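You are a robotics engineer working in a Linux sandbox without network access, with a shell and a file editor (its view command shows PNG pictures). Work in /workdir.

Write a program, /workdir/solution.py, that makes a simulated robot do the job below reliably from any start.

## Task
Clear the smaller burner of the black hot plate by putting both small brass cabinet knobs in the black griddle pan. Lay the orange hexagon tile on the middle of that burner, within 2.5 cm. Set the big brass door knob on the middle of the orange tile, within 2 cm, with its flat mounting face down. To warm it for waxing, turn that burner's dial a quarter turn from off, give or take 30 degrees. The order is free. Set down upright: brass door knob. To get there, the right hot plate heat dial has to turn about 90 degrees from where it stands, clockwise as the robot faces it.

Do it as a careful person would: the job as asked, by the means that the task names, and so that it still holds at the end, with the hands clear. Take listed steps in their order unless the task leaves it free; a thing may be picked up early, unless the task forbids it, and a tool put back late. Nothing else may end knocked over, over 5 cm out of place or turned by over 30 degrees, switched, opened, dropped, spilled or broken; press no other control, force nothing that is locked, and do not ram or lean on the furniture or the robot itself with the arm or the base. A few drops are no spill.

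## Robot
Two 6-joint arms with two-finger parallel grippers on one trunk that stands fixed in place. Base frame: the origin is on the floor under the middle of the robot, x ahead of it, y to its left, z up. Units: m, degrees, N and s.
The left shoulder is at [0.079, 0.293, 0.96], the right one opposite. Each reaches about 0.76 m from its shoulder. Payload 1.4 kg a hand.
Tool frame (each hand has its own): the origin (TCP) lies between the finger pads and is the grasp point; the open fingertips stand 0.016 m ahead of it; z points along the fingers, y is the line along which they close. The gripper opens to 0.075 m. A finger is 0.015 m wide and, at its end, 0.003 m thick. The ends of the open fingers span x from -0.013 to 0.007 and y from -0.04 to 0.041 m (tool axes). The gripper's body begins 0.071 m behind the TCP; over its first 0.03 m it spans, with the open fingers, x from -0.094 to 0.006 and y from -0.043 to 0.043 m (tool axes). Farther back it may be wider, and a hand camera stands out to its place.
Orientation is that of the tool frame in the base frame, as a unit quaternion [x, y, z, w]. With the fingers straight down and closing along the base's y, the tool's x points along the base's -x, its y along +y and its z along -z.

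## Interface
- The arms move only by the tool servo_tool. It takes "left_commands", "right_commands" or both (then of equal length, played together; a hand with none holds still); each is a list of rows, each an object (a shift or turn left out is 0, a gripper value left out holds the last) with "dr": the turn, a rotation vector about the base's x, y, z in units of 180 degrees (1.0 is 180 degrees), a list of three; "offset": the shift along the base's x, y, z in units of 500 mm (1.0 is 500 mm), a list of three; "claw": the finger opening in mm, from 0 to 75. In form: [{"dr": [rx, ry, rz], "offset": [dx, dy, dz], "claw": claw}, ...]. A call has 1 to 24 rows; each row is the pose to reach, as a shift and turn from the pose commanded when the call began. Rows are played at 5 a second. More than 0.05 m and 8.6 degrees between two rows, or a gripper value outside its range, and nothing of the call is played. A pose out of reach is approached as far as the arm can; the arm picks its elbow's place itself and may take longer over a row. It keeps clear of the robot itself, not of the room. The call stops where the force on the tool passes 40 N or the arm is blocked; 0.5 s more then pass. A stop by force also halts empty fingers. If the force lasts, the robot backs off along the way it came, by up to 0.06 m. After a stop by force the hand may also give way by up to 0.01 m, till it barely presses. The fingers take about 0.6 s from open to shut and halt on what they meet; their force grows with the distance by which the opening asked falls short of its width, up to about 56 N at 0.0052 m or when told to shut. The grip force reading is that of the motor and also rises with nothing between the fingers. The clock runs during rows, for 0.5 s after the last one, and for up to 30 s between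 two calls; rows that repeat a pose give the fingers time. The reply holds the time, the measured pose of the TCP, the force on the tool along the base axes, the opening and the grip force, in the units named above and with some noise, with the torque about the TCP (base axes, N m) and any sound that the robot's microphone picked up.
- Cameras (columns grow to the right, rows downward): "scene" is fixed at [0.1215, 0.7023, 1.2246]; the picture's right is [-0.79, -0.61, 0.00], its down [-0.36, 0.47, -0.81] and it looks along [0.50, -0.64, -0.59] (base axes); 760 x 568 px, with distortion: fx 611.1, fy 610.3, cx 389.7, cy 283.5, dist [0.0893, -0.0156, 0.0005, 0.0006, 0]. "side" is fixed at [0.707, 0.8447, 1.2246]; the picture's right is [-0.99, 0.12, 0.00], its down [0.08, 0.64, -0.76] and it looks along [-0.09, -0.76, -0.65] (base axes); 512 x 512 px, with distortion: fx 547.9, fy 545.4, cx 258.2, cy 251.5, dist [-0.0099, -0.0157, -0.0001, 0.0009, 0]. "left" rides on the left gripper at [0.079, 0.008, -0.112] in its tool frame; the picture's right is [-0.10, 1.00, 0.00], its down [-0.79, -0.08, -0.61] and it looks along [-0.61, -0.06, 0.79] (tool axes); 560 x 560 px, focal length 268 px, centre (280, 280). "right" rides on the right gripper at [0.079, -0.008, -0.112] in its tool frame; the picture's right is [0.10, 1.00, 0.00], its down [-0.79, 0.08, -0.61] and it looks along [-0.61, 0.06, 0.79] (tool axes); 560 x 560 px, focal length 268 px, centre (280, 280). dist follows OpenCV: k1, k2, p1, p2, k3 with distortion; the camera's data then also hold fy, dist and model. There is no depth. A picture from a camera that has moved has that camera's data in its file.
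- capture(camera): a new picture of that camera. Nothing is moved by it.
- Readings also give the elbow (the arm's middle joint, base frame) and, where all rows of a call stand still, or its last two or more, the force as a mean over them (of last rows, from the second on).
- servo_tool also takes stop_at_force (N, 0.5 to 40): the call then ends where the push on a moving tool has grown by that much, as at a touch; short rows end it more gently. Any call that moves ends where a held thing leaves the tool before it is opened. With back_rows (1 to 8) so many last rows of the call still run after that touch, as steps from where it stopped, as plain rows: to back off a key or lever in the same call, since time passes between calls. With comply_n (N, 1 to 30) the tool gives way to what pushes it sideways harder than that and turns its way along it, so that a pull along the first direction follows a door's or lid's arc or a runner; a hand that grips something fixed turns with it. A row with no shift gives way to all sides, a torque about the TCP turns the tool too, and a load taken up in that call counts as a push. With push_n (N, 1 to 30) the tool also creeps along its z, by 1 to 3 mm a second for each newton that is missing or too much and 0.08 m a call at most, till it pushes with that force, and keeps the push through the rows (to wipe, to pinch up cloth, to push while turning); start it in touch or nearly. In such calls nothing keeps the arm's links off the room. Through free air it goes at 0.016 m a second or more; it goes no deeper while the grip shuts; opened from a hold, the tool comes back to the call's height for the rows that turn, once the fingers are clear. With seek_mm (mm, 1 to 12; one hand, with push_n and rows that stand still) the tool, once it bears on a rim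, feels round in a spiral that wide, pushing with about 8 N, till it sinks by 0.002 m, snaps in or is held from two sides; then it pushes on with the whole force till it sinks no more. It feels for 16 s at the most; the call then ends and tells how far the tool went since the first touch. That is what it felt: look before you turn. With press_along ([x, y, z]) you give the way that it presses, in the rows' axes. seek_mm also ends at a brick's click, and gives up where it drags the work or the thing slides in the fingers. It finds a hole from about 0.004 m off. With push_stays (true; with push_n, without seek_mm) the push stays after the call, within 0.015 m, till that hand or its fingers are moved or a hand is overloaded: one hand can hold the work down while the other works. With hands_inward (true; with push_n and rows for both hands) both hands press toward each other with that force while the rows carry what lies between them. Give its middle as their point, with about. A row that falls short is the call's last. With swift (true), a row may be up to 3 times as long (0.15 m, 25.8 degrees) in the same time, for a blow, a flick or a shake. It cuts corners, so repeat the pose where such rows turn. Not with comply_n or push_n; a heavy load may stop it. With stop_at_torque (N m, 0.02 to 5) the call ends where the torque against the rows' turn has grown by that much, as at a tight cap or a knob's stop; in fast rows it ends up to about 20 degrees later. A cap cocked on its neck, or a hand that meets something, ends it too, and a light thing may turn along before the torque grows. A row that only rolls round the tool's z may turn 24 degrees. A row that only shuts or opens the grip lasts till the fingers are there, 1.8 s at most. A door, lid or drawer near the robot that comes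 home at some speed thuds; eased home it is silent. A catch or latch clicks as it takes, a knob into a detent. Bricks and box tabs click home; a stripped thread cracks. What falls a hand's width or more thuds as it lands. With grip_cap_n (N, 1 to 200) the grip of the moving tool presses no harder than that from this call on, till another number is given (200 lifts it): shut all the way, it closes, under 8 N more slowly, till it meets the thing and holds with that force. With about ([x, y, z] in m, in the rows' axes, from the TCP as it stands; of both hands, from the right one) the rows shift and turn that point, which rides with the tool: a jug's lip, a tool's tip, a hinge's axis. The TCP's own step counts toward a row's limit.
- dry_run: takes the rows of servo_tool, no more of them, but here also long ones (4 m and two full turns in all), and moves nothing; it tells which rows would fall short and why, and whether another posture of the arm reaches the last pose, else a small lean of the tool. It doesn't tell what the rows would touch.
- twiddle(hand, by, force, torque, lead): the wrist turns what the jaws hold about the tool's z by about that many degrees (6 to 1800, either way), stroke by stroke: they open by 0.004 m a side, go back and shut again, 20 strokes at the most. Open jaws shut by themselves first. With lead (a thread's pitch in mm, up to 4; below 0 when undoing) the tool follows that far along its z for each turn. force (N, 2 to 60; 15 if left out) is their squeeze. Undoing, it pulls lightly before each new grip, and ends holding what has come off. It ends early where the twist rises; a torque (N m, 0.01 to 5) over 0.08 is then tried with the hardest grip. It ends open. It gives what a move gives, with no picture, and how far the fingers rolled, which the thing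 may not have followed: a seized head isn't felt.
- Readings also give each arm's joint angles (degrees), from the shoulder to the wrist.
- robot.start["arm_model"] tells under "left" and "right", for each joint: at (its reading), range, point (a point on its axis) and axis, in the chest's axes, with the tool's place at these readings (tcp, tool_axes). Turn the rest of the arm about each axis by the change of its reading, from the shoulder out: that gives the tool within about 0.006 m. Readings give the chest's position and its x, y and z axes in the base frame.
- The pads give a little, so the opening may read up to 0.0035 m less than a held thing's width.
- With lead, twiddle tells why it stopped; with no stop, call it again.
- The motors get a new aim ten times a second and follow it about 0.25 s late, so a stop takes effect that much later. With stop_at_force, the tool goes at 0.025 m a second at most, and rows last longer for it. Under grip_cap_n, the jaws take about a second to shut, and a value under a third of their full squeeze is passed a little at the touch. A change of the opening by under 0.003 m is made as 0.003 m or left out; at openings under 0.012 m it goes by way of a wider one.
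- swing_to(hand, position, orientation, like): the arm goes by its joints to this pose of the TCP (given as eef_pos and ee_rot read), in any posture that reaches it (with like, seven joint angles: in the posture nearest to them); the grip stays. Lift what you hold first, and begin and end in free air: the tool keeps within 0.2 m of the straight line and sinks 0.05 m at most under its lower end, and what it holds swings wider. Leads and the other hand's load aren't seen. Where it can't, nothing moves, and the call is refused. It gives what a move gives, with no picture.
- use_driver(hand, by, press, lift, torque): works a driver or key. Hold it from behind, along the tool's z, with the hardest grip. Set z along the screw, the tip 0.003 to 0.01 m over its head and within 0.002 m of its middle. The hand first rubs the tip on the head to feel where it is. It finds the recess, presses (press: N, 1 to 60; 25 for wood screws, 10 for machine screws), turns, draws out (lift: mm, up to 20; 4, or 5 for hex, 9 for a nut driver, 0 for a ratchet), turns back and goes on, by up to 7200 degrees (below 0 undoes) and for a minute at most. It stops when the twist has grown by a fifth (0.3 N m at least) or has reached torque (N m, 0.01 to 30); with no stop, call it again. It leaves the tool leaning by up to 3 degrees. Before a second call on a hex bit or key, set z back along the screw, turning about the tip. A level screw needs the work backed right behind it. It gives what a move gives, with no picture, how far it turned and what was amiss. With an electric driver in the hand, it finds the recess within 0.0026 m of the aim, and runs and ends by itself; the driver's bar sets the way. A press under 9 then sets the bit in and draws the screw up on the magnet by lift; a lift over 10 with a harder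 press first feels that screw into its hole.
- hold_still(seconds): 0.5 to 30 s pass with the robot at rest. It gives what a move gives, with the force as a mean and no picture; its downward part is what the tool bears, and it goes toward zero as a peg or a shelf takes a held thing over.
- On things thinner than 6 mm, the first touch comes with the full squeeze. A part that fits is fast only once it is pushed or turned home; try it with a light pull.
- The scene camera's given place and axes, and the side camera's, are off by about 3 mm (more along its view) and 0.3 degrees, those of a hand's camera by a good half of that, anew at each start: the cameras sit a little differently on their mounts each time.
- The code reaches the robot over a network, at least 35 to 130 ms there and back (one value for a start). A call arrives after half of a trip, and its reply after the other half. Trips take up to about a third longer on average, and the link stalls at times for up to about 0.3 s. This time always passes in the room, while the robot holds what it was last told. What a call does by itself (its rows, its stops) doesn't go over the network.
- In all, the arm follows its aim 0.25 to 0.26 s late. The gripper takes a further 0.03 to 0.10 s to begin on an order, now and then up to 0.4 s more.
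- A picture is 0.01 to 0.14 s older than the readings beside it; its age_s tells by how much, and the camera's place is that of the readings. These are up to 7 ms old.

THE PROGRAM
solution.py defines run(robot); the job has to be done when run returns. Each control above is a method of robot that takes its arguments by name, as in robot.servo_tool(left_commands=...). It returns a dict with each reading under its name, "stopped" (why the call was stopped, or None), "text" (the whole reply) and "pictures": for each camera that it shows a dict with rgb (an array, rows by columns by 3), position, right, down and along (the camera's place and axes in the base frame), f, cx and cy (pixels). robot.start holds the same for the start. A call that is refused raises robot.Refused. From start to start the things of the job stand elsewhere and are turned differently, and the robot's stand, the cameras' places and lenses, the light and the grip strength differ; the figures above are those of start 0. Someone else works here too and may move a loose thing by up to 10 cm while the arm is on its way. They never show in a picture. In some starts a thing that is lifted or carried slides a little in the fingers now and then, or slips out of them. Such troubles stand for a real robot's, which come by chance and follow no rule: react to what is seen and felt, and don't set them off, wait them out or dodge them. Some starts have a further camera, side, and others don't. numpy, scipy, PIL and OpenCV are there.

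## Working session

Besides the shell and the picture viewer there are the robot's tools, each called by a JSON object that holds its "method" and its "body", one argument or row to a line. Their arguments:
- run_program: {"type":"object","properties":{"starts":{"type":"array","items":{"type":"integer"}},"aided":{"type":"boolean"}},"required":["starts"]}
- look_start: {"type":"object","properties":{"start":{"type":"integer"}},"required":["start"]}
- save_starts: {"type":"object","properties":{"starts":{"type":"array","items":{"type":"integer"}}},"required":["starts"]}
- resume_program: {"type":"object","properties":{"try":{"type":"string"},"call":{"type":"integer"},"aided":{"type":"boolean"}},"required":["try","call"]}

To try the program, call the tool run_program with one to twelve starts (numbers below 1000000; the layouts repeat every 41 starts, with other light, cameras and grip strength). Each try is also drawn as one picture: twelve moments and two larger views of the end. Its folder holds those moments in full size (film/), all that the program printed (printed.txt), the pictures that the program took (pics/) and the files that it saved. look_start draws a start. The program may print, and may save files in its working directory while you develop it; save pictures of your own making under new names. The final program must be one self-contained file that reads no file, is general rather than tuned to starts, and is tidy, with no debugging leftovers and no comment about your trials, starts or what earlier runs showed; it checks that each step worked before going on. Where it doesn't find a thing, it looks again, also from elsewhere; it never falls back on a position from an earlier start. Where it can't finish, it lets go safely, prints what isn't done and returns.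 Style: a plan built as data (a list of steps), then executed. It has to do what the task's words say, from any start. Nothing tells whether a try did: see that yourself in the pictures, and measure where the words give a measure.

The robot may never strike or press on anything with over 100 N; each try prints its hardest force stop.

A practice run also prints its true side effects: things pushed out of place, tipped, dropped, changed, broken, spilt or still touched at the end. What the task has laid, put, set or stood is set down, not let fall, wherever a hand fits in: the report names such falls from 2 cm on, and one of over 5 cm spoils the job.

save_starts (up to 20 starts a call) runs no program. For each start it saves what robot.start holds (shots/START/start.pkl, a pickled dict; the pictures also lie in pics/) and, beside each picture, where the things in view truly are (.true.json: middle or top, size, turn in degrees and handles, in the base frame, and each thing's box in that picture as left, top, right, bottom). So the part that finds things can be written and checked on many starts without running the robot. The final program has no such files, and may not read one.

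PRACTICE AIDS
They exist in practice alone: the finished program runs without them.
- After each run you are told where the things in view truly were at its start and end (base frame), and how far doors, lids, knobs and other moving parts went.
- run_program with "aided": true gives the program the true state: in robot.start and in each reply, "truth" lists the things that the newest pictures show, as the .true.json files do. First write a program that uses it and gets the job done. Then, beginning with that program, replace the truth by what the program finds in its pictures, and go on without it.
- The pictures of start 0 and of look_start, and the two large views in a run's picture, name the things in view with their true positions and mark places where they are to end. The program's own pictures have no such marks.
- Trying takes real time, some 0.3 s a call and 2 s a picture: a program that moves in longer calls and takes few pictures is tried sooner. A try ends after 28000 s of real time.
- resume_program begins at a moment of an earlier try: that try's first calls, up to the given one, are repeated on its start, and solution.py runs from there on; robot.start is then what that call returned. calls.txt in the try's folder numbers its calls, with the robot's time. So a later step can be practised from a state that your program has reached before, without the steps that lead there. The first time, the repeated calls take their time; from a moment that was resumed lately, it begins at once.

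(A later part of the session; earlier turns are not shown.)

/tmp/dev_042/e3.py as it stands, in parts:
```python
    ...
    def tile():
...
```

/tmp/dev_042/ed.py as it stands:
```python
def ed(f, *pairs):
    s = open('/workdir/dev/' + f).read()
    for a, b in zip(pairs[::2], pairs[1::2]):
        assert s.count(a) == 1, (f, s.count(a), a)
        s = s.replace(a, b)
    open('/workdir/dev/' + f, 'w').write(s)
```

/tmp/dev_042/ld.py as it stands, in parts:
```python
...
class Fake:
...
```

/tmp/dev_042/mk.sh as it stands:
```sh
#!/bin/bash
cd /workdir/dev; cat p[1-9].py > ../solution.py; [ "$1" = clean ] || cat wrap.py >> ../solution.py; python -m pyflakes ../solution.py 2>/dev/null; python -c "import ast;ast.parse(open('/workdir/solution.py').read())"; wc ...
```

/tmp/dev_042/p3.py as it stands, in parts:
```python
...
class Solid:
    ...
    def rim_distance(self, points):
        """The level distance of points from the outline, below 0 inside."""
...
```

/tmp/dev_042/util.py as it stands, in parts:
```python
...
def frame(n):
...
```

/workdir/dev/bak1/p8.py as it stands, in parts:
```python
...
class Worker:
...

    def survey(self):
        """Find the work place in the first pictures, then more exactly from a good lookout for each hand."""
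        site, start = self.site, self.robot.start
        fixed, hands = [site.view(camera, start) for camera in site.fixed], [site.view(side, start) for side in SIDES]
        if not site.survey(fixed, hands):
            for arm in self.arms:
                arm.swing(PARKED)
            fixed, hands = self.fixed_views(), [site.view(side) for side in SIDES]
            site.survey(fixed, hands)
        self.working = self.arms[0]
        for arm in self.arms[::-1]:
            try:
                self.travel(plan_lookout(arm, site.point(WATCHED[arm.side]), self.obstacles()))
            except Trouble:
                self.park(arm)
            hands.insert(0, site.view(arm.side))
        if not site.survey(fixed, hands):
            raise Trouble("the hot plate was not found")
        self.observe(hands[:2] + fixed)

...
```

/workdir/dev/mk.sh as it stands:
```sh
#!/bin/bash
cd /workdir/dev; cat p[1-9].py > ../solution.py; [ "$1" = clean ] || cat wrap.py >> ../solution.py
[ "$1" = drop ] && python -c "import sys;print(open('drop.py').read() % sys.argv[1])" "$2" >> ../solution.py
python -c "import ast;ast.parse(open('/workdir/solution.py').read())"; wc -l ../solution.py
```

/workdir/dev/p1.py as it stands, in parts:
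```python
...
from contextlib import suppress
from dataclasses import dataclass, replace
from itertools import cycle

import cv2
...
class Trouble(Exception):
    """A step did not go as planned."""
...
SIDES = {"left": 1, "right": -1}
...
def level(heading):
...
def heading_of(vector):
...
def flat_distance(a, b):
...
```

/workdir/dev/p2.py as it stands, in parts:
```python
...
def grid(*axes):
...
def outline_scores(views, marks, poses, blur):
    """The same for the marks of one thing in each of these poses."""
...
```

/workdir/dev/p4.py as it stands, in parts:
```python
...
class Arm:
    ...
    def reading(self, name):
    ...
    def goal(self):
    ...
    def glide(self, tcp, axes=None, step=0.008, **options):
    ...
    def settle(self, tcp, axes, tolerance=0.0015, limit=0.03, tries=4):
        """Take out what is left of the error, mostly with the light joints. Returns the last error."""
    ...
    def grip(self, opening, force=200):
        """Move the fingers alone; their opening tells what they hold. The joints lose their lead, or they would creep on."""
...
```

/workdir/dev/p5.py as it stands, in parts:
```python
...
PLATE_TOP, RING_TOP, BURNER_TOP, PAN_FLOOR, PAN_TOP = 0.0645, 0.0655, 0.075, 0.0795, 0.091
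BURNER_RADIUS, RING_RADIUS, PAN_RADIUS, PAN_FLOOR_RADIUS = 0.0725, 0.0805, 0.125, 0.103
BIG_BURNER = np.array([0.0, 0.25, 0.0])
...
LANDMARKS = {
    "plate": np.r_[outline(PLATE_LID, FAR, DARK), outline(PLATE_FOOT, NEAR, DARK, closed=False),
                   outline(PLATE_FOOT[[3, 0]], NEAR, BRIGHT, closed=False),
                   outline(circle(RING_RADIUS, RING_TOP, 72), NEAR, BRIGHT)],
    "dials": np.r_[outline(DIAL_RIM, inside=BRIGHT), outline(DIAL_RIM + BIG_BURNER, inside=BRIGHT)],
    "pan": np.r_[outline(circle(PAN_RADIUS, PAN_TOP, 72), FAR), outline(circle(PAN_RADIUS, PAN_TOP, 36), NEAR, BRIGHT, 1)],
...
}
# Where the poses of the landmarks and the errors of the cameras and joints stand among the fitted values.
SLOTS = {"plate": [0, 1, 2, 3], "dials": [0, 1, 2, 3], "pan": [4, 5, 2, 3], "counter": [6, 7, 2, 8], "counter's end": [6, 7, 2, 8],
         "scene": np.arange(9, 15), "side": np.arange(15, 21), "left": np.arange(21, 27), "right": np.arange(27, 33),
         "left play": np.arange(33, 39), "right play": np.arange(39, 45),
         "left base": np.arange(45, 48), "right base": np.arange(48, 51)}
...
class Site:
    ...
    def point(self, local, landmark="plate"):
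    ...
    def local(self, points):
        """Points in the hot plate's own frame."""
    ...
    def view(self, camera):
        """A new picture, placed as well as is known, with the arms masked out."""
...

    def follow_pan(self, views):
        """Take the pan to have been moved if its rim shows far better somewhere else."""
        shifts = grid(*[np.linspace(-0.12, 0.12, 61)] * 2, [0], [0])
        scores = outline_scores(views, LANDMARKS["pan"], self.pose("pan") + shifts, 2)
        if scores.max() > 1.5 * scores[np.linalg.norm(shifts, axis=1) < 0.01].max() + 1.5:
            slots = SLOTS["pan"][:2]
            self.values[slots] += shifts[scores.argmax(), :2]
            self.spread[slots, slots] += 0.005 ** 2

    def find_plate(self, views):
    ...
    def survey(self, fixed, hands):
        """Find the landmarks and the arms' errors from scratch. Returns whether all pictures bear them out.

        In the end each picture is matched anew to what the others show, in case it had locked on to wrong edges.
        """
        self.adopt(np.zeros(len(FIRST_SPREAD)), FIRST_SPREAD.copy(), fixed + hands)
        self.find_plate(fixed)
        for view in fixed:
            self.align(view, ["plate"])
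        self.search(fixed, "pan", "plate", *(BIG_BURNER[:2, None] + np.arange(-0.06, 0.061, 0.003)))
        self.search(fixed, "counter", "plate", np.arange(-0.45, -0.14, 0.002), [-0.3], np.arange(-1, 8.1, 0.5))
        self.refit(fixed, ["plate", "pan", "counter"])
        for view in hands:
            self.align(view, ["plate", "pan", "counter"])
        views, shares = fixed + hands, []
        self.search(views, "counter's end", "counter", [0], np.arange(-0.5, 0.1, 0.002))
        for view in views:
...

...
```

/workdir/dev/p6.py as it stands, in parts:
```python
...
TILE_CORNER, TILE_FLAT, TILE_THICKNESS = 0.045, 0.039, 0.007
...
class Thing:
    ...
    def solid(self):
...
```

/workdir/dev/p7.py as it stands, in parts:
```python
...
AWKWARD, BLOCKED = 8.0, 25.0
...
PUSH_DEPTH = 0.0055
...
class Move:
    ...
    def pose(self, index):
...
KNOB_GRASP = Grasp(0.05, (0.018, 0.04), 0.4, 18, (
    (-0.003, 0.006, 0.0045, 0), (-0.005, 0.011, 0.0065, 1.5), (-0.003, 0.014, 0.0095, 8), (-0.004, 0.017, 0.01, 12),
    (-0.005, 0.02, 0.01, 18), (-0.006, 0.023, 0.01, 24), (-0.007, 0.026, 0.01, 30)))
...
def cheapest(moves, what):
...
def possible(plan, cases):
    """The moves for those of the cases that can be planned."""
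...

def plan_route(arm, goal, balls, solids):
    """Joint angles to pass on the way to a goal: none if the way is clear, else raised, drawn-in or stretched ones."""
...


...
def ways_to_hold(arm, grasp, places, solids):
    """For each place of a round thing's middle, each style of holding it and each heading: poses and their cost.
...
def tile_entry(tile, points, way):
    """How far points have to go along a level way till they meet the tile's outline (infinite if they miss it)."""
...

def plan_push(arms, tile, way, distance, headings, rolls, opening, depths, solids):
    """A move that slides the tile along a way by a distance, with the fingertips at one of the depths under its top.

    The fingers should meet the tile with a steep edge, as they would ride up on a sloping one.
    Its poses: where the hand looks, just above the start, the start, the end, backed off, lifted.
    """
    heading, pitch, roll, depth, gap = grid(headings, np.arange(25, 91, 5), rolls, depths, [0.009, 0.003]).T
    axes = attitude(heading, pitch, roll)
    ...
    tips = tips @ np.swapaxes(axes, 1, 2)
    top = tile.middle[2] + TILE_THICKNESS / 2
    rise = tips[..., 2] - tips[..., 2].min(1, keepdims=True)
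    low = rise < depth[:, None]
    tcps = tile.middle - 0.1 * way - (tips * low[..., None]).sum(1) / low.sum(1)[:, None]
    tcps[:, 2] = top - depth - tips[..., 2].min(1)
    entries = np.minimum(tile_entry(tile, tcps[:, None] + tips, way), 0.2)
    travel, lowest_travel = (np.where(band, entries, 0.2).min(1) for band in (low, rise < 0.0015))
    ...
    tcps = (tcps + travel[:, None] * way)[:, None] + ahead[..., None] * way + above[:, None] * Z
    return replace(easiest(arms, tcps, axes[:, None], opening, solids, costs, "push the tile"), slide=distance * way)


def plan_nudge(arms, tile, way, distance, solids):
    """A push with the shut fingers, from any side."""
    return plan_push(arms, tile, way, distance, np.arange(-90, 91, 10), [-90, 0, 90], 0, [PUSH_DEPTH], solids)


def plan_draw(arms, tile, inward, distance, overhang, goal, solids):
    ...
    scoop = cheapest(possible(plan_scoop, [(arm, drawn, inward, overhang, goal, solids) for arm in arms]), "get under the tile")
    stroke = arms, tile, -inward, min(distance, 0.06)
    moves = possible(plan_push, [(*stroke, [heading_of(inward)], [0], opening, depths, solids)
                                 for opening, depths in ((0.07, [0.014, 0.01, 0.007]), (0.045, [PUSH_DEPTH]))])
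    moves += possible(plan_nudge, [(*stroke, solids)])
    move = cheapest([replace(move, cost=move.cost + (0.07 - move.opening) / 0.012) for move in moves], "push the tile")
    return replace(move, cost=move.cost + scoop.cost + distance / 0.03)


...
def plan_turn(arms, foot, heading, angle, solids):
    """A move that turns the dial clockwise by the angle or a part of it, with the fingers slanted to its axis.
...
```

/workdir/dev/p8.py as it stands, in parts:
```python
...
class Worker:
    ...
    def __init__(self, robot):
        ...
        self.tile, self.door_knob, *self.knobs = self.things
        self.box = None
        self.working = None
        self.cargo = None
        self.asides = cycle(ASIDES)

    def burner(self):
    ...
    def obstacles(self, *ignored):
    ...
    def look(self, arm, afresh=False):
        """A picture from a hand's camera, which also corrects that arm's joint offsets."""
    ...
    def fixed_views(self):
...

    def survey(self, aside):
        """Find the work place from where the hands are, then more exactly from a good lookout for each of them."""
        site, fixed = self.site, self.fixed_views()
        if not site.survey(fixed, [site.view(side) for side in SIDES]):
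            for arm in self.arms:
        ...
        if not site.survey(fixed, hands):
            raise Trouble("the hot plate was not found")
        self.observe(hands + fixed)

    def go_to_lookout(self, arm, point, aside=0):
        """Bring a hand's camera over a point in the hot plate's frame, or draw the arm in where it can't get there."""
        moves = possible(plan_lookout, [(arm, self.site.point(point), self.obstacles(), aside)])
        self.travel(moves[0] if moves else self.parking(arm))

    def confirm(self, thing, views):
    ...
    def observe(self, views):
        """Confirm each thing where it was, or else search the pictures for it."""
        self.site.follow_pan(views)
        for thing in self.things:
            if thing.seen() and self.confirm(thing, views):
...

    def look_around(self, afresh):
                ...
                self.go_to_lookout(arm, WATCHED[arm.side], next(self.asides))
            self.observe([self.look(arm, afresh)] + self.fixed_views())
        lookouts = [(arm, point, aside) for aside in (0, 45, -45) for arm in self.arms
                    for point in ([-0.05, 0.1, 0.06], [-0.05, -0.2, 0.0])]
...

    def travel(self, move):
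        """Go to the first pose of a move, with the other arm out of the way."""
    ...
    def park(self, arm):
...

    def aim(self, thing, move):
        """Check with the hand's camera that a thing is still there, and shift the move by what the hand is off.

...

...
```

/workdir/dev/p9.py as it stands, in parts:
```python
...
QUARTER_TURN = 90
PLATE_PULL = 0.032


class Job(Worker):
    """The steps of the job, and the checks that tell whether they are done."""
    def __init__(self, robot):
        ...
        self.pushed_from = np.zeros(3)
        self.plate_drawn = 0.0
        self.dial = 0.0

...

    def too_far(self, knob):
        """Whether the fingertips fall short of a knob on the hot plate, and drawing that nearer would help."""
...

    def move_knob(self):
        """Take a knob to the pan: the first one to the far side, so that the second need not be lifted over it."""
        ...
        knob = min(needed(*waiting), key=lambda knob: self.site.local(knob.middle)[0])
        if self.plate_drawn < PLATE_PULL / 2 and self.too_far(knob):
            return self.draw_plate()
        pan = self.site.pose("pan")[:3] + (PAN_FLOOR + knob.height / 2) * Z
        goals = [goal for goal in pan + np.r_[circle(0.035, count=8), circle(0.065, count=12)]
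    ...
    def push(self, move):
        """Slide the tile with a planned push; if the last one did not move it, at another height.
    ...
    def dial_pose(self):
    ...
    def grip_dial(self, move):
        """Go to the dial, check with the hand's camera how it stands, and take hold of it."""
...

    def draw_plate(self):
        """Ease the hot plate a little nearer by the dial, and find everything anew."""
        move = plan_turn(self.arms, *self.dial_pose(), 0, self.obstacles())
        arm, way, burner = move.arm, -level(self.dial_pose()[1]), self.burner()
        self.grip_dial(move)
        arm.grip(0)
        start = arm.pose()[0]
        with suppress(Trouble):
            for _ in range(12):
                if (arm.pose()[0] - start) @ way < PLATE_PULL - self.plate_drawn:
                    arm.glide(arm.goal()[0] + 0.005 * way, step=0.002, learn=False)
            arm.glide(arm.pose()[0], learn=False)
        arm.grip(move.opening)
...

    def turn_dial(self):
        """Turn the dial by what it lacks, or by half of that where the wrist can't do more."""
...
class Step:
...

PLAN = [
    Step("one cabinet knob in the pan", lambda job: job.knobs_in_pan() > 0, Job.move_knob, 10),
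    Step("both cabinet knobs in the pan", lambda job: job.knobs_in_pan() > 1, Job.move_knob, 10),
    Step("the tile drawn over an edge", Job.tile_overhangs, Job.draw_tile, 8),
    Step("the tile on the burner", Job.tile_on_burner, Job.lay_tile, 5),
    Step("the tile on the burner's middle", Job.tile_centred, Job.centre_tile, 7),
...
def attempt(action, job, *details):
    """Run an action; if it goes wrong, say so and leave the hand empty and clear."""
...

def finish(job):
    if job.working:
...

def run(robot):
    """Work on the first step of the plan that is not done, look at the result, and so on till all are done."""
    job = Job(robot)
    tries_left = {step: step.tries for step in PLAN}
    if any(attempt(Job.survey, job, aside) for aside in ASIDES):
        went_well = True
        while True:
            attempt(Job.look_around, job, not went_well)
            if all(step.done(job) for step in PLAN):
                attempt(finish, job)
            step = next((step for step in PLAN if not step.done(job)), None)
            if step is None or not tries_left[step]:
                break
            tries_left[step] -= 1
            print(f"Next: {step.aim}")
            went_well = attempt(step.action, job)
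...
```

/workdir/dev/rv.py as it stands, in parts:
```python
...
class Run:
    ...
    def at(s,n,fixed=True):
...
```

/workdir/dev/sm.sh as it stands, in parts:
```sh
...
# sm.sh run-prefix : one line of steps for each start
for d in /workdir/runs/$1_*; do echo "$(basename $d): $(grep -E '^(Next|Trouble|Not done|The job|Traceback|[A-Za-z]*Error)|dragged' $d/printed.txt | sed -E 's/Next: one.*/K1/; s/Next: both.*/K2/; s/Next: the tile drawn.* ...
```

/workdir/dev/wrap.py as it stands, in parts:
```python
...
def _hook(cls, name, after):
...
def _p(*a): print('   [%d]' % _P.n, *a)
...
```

```bash
cd /workdir/dev; python --version; cat > e.py <<'E'
from ed import ed
ed('p1.py','''from dataclasses import dataclass, replace
''','''from dataclasses import dataclass, replace
from functools import partial
''')
ed('p5.py','''    def follow_pan(self, views):
        """Take the pan to have been moved if its rim shows far better somewhere else."""
        shifts = grid(*[np.linspace(-0.12, 0.12, 61)] * 2, [0], [0])
        scores = outline_scores(views, LANDMARKS["pan"], self.pose("pan") + shifts, 2)
        if scores.max() > 1.5 * scores[np.linalg.norm(shifts, axis=1) < 0.01].max() + 1.5:
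            slots = SLOTS["pan"][:2]
            self.values[slots] += shifts[scores.argmax(), :2]
            self.spread[slots, slots] += 0.005 ** 2
''','''    def has_moved(self, landmark, views):
        """Whether a landmark's outline shows far better somewhere else."""
        shifts = grid(NEARBY, NEARBY, [0], [0])
        scores = outline_scores(views, LANDMARKS[landmark], self.pose(landmark) + shifts, 2)
        return scores.max() > 1.5 * scores[np.linalg.norm(shifts, axis=1) < 0.01].max() + 1.5
''','''*(BIG_BURNER[:2, None] + np.arange(-0.06, 0.061, 0.003)))''','''*(BIG_BURNER[:2, None] + NEARBY))''',
'''# Where the poses of the landmarks and''','''NEARBY = np.linspace(-0.12, 0.12, 81)
# Where the poses of the landmarks and''')
ed('p7.py','''def plan_push(arms, tile, way, distance, headings, rolls, opening, depths, solids):
    """A move that slides the tile along a way by a distance, with the fingertips at one of the depths under its top.

    The fingers should meet the tile with a steep edge, as they would ride up on a sloping one.
    Its poses: where the hand looks, just above the start, the start, the end, backed off, lifted.
    """
''','''def plan_push(arms, top, entry, way, distance, solids, depths, headings=range(-90, 91, 10), rolls=(-90, 0, 90), opening=0):
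    """A move that slides a flat thing along a way by a distance, with the fingertips at one of the depths under its top.

    entry(points, way) tells how far points have to go till they meet the thing.
    The fingers should meet it with a steep edge, as they would ride up on a sloping one.
    Its poses: where the hand looks, just above the start, the start, the end, backed off, lifted.
    """
''','''    top = tile.middle[2] + TILE_THICKNESS / 2
''','','''    tcps = tile.middle - 0.1 * way - (tips''','''    tcps = top - 0.1 * way - (tips''',
'''    tcps[:, 2] = top - depth - tips[..., 2].min(1)
    entries = np.minimum(tile_entry(tile, tcps[:, None] + tips, way), 0.2)''','''    tcps[:, 2] = top[2] - depth - tips[..., 2].min(1)
    entries = np.minimum(entry(tcps[:, None] + tips, way), 0.2)''',
'''costs, "push the tile"), slide=distance * way)''','''costs, "push there"), slide=distance * way)''',
'''def plan_nudge(arms, tile, way, distance, solids):
    """A push with the shut fingers, from any side."""
    return plan_push(arms, tile, way, distance, np.arange(-90, 91, 10), [-90, 0, 90], 0, [PUSH_DEPTH], solids)
''','''def plan_pan_push(arms, pan, way, distance, solids):
    """A push on the rim of the pan that stands at this point."""
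    rim = pan - PAN_RADIUS * way + PAN_TOP * Z
    solids = with_pan_moved(solids, pan, (distance + 0.015) * way)
    return plan_push(arms, rim, lambda points, way: (rim - points) @ way, way, distance, solids, [0.012], rolls=[0])


def plan_nudge(arms, tile, way, distance, solids, depths=(PUSH_DEPTH,), *style):
    """A push on the tile: with the shut fingers from any side, unless a style is given."""
    return plan_push(arms, tile.middle + TILE_THICKNESS / 2 * Z, partial(tile_entry, tile), way, distance, solids, depths, *style)
''','''    stroke = arms, tile, -inward, min(distance, 0.06)
    moves = possible(plan_push, [(*stroke, [heading_of(inward)], [0], opening, depths, solids)
                                 for opening, depths in ((0.07, [0.014, 0.01, 0.007]), (0.045, [PUSH_DEPTH]))])
    moves += possible(plan_nudge, [(*stroke, solids)])
''','''    styles = [(depths, [heading_of(inward)], [0], opening) for opening, depths in ((0.07, [0.014, 0.01, 0.007]), (0.045, [PUSH_DEPTH]))]
    moves = possible(plan_nudge, [(arms, tile, -inward, min(distance, 0.06), solids, *style) for style in (*styles, ())])
''','''def plan_route(''','''def with_pan_moved(solids, pan, shift):
    """The solids as they would stand if the pan, with what is in it, were shifted."""
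    inside = [solid.top > pan[2] + BURNER_TOP and flat_distance(solid.centre, pan) < PAN_FLOOR_RADIUS for solid in solids]
    return [replace(solid, centre=solid.centre + moves * shift) for solid, moves in zip(solids, inside)]


def plan_route(''')
ed('p8.py','''        self.box = None
        self.working = None
''','''        self.box = None
        self.surveyed = False
        self.first_places = {}
        self.working = None
''','''    def survey(self, aside):
''','''    def survey(self):
''','''        site, fixed = self.site, self.fixed_views()
''','''        site, fixed, aside = self.site, self.fixed_views(), next(self.asides)
''','''            raise Trouble("the hot plate was not found")
        self.observe(hands + fixed)
''','''            raise Trouble("the hot plate was not found")
        self.surveyed = True
        self.first_places = self.first_places or {landmark: site.pose(landmark)[:3] for landmark in ("plate", "pan")}
        self.observe(hands + fixed)

    def out_of_place(self, landmark):
        return flat_distance(self.site.pose(landmark)[:3], self.first_places[landmark])
''','''        self.site.follow_pan(views)
''','','''            self.observe([self.look(arm, afresh)] + self.fixed_views())
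''','''            views = [self.look(arm, afresh)] + self.fixed_views()
            if any(self.site.has_moved(landmark, views) for landmark in self.first_places):
                self.surveyed = False
                return
            self.observe(views)
''','''    def aim(self, thing, move):''','''    def rest(self):
        """Draw the working arm in, and look at all things without it in the way."""
        if self.working:
            self.park(self.working)
            if self.surveyed:
                self.observe(self.fixed_views())

    def aim(self, thing, move):''')
s=open('p9.py').read()
a=s.index('    def too_far('); b=s.index('    def move_knob(')
s=s[:a]+'''    def remedy(self, knob):
        """What to do first, if anything, where the fingers can hardly get at a knob on the hot plate."""
        def cost(pull, push):
            shift = -pull * level(self.site.pose("plate")[3])
            solids = [replace(solid, centre=solid.centre + shift) for solid in with_pan_moved(self.obstacles(knob), pan, push)]
            return min(ways_to_hold(arm, KNOB_GRASP, knob.middle[None] + shift, solids)[2].min() for arm in self.arms)

        pan = self.site.pose("pan")[:3]
        here = cost(0, 0)
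        if here < AWKWARD or self.site.solids()["plate"].rim_distance(knob.middle) > 0:
            return None
        enough, distance = min(here - 2, BLOCKED), min(PAN_PUSH, PAN_LEEWAY - self.out_of_place("pan"))
        pushes = possible(plan_pan_push, [(self.arms, pan, way, distance, self.obstacles())
                                          for way in level(heading_of(pan - knob.middle) - [20, 35, 50]) if distance > 0.008])
        helpful = [replace(push, cost=push.cost / 2 + then) for push in pushes if (then := cost(0, push.slide)) < enough]
        if helpful:
            return partial(self.push_pan, cheapest(helpful, "push the pan"))
        slides = [0] + [push.slide for push in pushes]
        if self.out_of_place("plate") < PLATE_PULL / 2 and any(cost(PLATE_PULL, slide) < enough for slide in slides):
            return self.draw_plate
        return None

    def shove(self, arm, way, distance):
        """Move the hand against something heavy till it has truly gone that far. The work place is then to be found anew."""
        self.surveyed, start = False, arm.pose()[0]
        with suppress(Trouble):
            for _ in range(12):
                if (arm.pose()[0] - start) @ way < distance:
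                    arm.glide(arm.goal()[0] + 0.005 * way, step=0.002, learn=False)
            arm.glide(arm.pose()[0], learn=False)

    def push_pan(self, move):
        """Ease the pan a little aside, to make room for the fingers."""
        arm, stroke = move.arm, move.tcps[3] - move.tcps[2]
        self.travel(move)
        self.look(arm)
        arm.glide(*move.pose(1))
        arm.settle(*move.pose(1))
        arm.glide(*move.pose(2), step=0.004, learn=False, stop_at_force=25)
        self.shove(arm, level(heading_of(stroke)), np.linalg.norm(stroke) - 0.006)
        arm.glide(*move.pose(4), step=0.005, learn=False)
        arm.glide(*move.pose(5))

'''+s[b:]
a=s.index('    def draw_plate('); b=s.index('    def turn_dial(')
s=s[:a]+'''    def draw_plate(self):
        """Ease the hot plate a little nearer by the dial."""
        move = plan_turn(self.arms, *self.dial_pose(), 0, self.obstacles())
        arm, way = move.arm, -level(self.dial_pose()[1])
        self.grip_dial(move)
        arm.grip(0)
        self.shove(arm, way, PLATE_PULL - self.out_of_place("plate"))
        arm.grip(move.opening)
        arm.glide(arm.goal()[0] + 0.04 * way, step=0.005, learn=False)
        arm.glide(arm.goal()[0] + 0.09 * Z)

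'''+s[b:]
s=s[:s.index('def finish(job)')]+'''def run(robot):
    """Work on the first step of the plan that is not done, look at the result, and so on till all are done."""
    job = Job(robot)
    tries_left = {step: step.tries for step in PLAN}
    while (undone := [step for step in PLAN if not step.done(job)]) and tries_left[undone[0]]:
        tries_left[undone[0]] -= 1
        print(f"Next: {undone[0].aim}")
        went_well = attempt(undone[0].action, job)
        if job.surveyed:
            attempt(Job.look_around, job, not went_well)
        if not job.surveyed or all(step.done(job) for step in PLAN):
            attempt(Job.rest, job)
    attempt(Job.rest, job)
    print("Not done: " + "; ".join(step.aim for step in undone) if undone else "The job is done.")
'''
open('p9.py','w').write(s)
ed('p9.py','''PLATE_PULL = 0.032
''','''PLATE_PULL, PAN_PUSH, PAN_LEEWAY = 0.032, 0.025, 0.038
''','''        self.plate_drawn = 0.0
''','','''        if self.plate_drawn < PLATE_PULL / 2 and self.too_far(knob):
            return self.draw_plate()
''','''        if remedy := self.remedy(knob):
            return remedy()
''','''PLAN = [
''','''PLAN = [
    Step("the work place found", lambda job: job.surveyed, Job.survey, 8),
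''')
E
python e.py; sed -i "s/s\/Next: one/s\/Next: the work.*\/S\/; s\/Next: one/; s/|dragged'/|dragged|shoved'/; s/s\/.\*dragged/s\/.*shoved (...).*\/(\\\\1)\/; s\/.*dragged/" sm.sh; cat sm.sh
cat >> wrap.py <<'E'
_hook(Job, 'shove', lambda r, j, a, w, d: _p('shoved', 'pan' if a.opening() < .01 else 'plate', w, round(d * 1e3), 'F', a.reading('contact_force')))
_hook(Site, 'has_moved', lambda r, s, l, v: r and _p('MOVED', l))
E
./mk.sh; grep -l 'site.survey\|\.survey(' t*.py
```

```text
Python 3.13.15
#!/bin/bash
# sm.sh run-prefix : one line of steps for each start
for d in /workdir/runs/$1_*; do echo "$(basename $d): $(grep -E '^(Next|Trouble|Not done|The job|Traceback|[A-Za-z]*Error)|dragged|shoved' $d/printed.txt | sed -E 's/Next: the work.*/S/; s/Next: one.*/K1/; s/Next: both.*/K2/; s/Next: the tile drawn.*/draw/; s/Next: the tile on the burner$/lay/; s/Next: the tile on the burner.s.*/nudge/; s/Next: the door.*/door/; s/Next: the dial.*/dial/; s/.*shoved (...).*/(\1)/; s/.*dragged.*/(drag)/; s/Trouble: (.{0,70}).*/{\1}/; s/The job is done./DONE/' | tr '\n' ' ' | cut -c1-700)"; done
2057 ../solution.py
t10.py
t15.py
t61.py
t62.py
t64.py
t65.py
t67.py
t7.py
t8.py
```

```bash
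cd /workdir/dev; cat > e.py <<'E'
from ed import ed
s=open('p9.py').read()
s=s[:s.index('def run(robot)')]+'''def undone(job):
    return [step for step in PLAN if not step.done(job)]


def run(robot):
    """Work on the first step of the plan that is not done, look at the result, and so on till all are done."""
    job = Job(robot)
    tries_left = {step: step.tries for step in PLAN}
    while (steps := undone(job)) and tries_left[steps[0]]:
        tries_left[steps[0]] -= 1
        print(f"Next: {steps[0].aim}")
        went_well = attempt(steps[0].action, job)
        if job.surveyed:
            attempt(Job.look_around, job, not went_well)
        if not job.surveyed or not undone(job):
            attempt(Job.rest, job)
    attempt(Job.rest, job)
    print("Not done: " + "; ".join(step.aim for step in undone(job)) if undone(job) else "The job is done.")
'''
open('p9.py','w').write(s)
E
python e.py; ./mk.sh; cat > t26.py <<'E'
exec(open('rv.py').read())
def ratio(site,landmark,views):
    shifts = grid(NEARBY, NEARBY, [0], [0])
    scores = outline_scores(views, LANDMARKS[landmark], site.pose(landmark) + shifts, 2)
    return scores.max(), scores[np.linalg.norm(shifts, axis=1) < 0.01].max()
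k=int(sys.argv[1])
for d in sorted(glob.glob('/workdir/runs/058*'))[k::2]:
    R=Run(os.path.basename(d)); ns=[int(m[1])-len(m[2].split())+1 for m in re.finditer(r'\[(\d+)\] observe ((?:le|ri) sc(?: si)?) ',R.log)]
    row=[]
    for n in ns:
        try: job,V=R.at(n)
        except Exception as e: continue
        V=V[:2]; s=job.site; t=time.time()
        a=ratio(s,'plate',V); b=ratio(s,'pan',V); t=time.time()-t; v=s.values.copy()
        s.values[0]+=.027; s.values[3]+=3; c=ratio(s,'plate',V); s.values[:]=v; s.values[0]+=.015; e=ratio(s,'plate',V)
        row.append('%.0f/%.0f %.0f/%.0f (%.0f/%.0f %.0f/%.0f)'%(*a,*b,*c,*e))
    print(d[-3:],' | '.join(row),'t%.1f'%t,flush=True)
E
(OMP_NUM_THREADS=1 python t26.py 0 & OMP_NUM_THREADS=1 python t26.py 1; wait)
```

```text
2061 ../solution.py
228 19/19 8/8 (14/7 19/9) | 12/12 10/10 (10/4 12/5) | 16/16 7/7 (12/4 16/7) | 13/13 7/7 (11/7 13/7) | 14/14 6/6 (11/5 14/7) | 15/15 6/6 (12/4 15/8) | 14/14 9/9 (9/6 14/7) | 15/15 7/7 (12/6 15/9) t1.6
229 22/22 9/9 (14/8 22/11) | 14/14 8/8 (9/7 14/9) | 14/14 9/9 (10/6 14/9) | 15/15 5/5 (10/5 15/8) | 21/21 8/8 (15/8 21/10) | 19/19 5/5 (12/7 19/10) | 16/16 8/8 (12/5 16/7) | 18/18 6/6 (11/6 18/9) | 19/19 9/9 (14/6 19/9) t1.6
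230 18/18 9/9 (15/8 18/11) | 14/14 9/9 (13/6 14/9) | 15/15 8/8 (13/3 15/8) | 13/13 5/5 (13/4 13/7) | 14/14 5/5 (13/4 14/9) | 16/16 7/7 (12/5 16/10) | 15/15 5/5 (13/6 15/9) | 16/16 8/8 (16/3 16/10) t1.4
231 19/19 8/8 (10/7 19/10) | 12/12 9/9 (5/4 12/7) | 13/13 9/9 (6/4 13/8) | 15/15 5/5 (7/5 15/8) | 17/17 6/6 (9/6 17/9) | 14/14 9/9 (7/4 14/8) | 19/19 9/9 (11/6 19/11) t1.5
232 6/6 4/4 (4/2 6/5) | 10/10 8/8 (6/5 10/8) | 9/9 7/7 (5/3 9/6) | 15/15 5/5 (7/4 15/10) | 17/17 6/6 (9/4 17/8) | 14/14 8/8 (6/3 14/7) | 20/20 6/6 (13/10 20/14) | 21/21 6/6 (13/11 21/15) t1.4
233 16/16 9/9 (13/6 16/10) | 17/17 7/7 (15/5 17/8) | 11/11 10/10 (10/5 11/7) | 18/18 6/6 (15/6 18/10) | 11/11 10/10 (10/5 11/7) | 12/11 5/5 (11/3 12/7) | 14/14 7/7 (14/3 14/8) | 13/13 8/8 (11/4 13/7) | 13/13 6/6 (13/5 13/7) | 14/14 7/7 (14/5 14/8) t1.4
234 21/21 8/8 (15/7 21/12) | 20/20 8/8 (14/8 20/11) | 19/19 9/9 (14/7 19/12) | 17/17 7/7 (14/5 17/10) | 16/16 6/6 (13/5 16/9) | 18/18 6/6 (14/6 18/8) | 18/18 9/9 (13/6 18/9) | 17/17 8/8 (14/3 17/8) t1.4
235 21/21 8/8 (14/8 21/12) | 19/19 8/8 (13/7 19/12) | 18/18 8/8 (14/5 18/10) | 15/15 5/5 (10/5 15/8) | 17/17 7/7 (13/5 17/9) | 18/18 9/9 (11/6 18/10) | 21/21 9/9 (15/5 21/12) t1.4
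237 17/17 8/8 (9/9 17/12) | 13/13 8/8 (9/8 13/10) | 8/8 7/7 (5/4 8/5) | 13/13 5/5 (7/7 13/9) | 17/17 5/5 (9/8 17/8) | 14/14 7/7 (6/5 14/7) | 20/20 5/5 (14/14 20/14) | 20/20 5/5 (14/14 20/13) t1.3
236 19/19 8/8 (14/7 19/12) | 12/12 8/8 (10/3 12/6) | 18/18 7/7 (13/5 18/10) | 21/21 6/6 (14/8 21/13) | 19/19 6/6 (13/5 19/11) | 18/18 8/8 (15/6 18/11) | 13/13 5/5 (11/4 13/8) | 12/12 6/6 (12/4 12/10) | 12/12 7/7 (10/4 12/7) | 16/16 8/8 (13/3 16/8) t1.5
239 20/20 8/8 (18/9 20/14) | 20/20 9/9 (16/9 20/14) | 20/20 9/9 (18/10 20/13) | 16/16 6/6 (15/7 16/11) | 15/15 7/7 (16/6 15/13) | 17/17 9/9 (14/7 17/11) | 16/16 7/7 (14/6 16/10) | 17/17 7/7 (15/5 17/9) t1.5
238 20/20 8/8 (14/7 20/12) | 19/19 9/9 (14/6 19/10) | 20/20 8/8 (14/7 20/12) | 19/19 7/7 (15/4 19/10) | 15/15 5/5 (11/4 15/7) | 15/15 6/6 (12/5 15/8) | 15/15 8/8 (10/5 15/8) | 18/18 7/7 (13/1 18/6) t1.5
```

```bash
cd /workdir/dev; cat > t27.py <<'E'
exec(open('ld.py').read())
k=int(sys.argv[1])
for n in range(k,41,2):
    job=Job(Fake(n,side=False)); s=job.site
    fixed=job.fixed_views(); ok=s.survey(fixed,[s.view(x) for x in SIDES]); c,R=frame(n)
    print(n,int(ok),np.round((s.pose('plate')[:2]-c[:2])*1e3),np.round((s.local(s.pose('pan')[:3])[:2]-[-.02,.24])*1e3),end=' ; ',flush=True)
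E
(OMP_NUM_THREADS=1 timeout 560 python t27.py 0 >a.txt & OMP_NUM_THREADS=1 timeout 560 python t27.py 1 > b.txt; wait); cat a.txt; echo; cat b.txt
```

```text
0 1 [ 1. -0.] [ 1. -0.] ; 2 1 [ 1. -2.] [ 0. -0.] ; 4 1 [ 3. -4.] [ 0. -0.] ; 6 1 [ 2. -2.] [ 0. -0.] ; 8 1 [-0. -1.] [ 1. -0.] ; 10 1 [ 1. -2.] [ 1. -0.] ; 12 1 [ 4. -3.] [ 0. -0.] ; 14 1 [ 4. -0.] [ 0. -1.] ; 16 1 [ 1. -0.] [ 1. -0.] ; 18 1 [-0.  1.] [ 1. -1.] ; 20 1 [ 1. -3.] [0. 1.] ; 22 1 [ 2. -2.] [1. 0.] ; 24 1 [1. 0.] [-1. -1.] ; 26 1 [ 1. -0.] [ 0. -1.] ; 28 1 [1. 1.] [ 0. -0.] ; 30 1 [ 2. -1.] [ 0. -0.] ; 32 1 [-2.  1.] [ 0. -1.] ; 34 1 [ 1. -2.] [0. 0.] ; 36 1 [ 1. -1.] [ 1. -0.] ; 38 1 [ 3. -0.] [ 1. -0.] ; 40 1 [1. 1.] [ 0. -1.] ; 
1 1 [1. 1.] [1. 0.] ; 3 1 [ 1. -1.] [ 0. -0.] ; 5 1 [ 1. -0.] [ 0. -0.] ; 7 1 [-1.  2.] [ 1. -1.] ; 9 1 [1. 2.] [ 0. -0.] ; 11 1 [2. 1.] [ 0. -1.] ; 13 1 [ 2. -2.] [1. 0.] ; 15 1 [3. 1.] [ 0. -1.] ; 17 1 [ 0. -0.] [ 0. -0.] ; 19 1 [ 0. -3.] [0. 0.] ; 21 1 [-0. -1.] [0. 1.] ; 23 1 [ 1. -1.] [-0. -0.] ; 25 1 [ 3. -2.] [-0. -0.] ; 27 1 [ 1. -3.] [0. 0.] ; 29 1 [2. 1.] [ 0. -1.] ; 31 1 [ 3. -1.] [ 0. -0.] ; 33 1 [-0.  0.] [ 0. -1.] ; 35 1 [ 1. -1.] [1. 0.] ; 37 1 [ 1. -0.] [ 0. -1.] ; 39 1 [-1.  0.] [ 1. -1.] ; 
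```

```bash
cd /workdir/dev; sed -i 's/return scores.max() > 1.5 \* scores\[np.linalg.norm(shifts, axis=1) < 0.01\].max() + 1.5/return scores.max() > 1.25 * scores[np.linalg.norm(shifts, axis=1) < 0.01].max() + 0.7/' p5.py; grep -n '1.25 \* scores' p5.py; ./mk.sh drop "{'cabinet': (2,.25,.45), 'steps': (3,)}"
```

```text
195:        return scores.max() > 1.25 * scores[np.linalg.norm(shifts, axis=1) < 0.01].max() + 0.7
2085 ../solution.py
```

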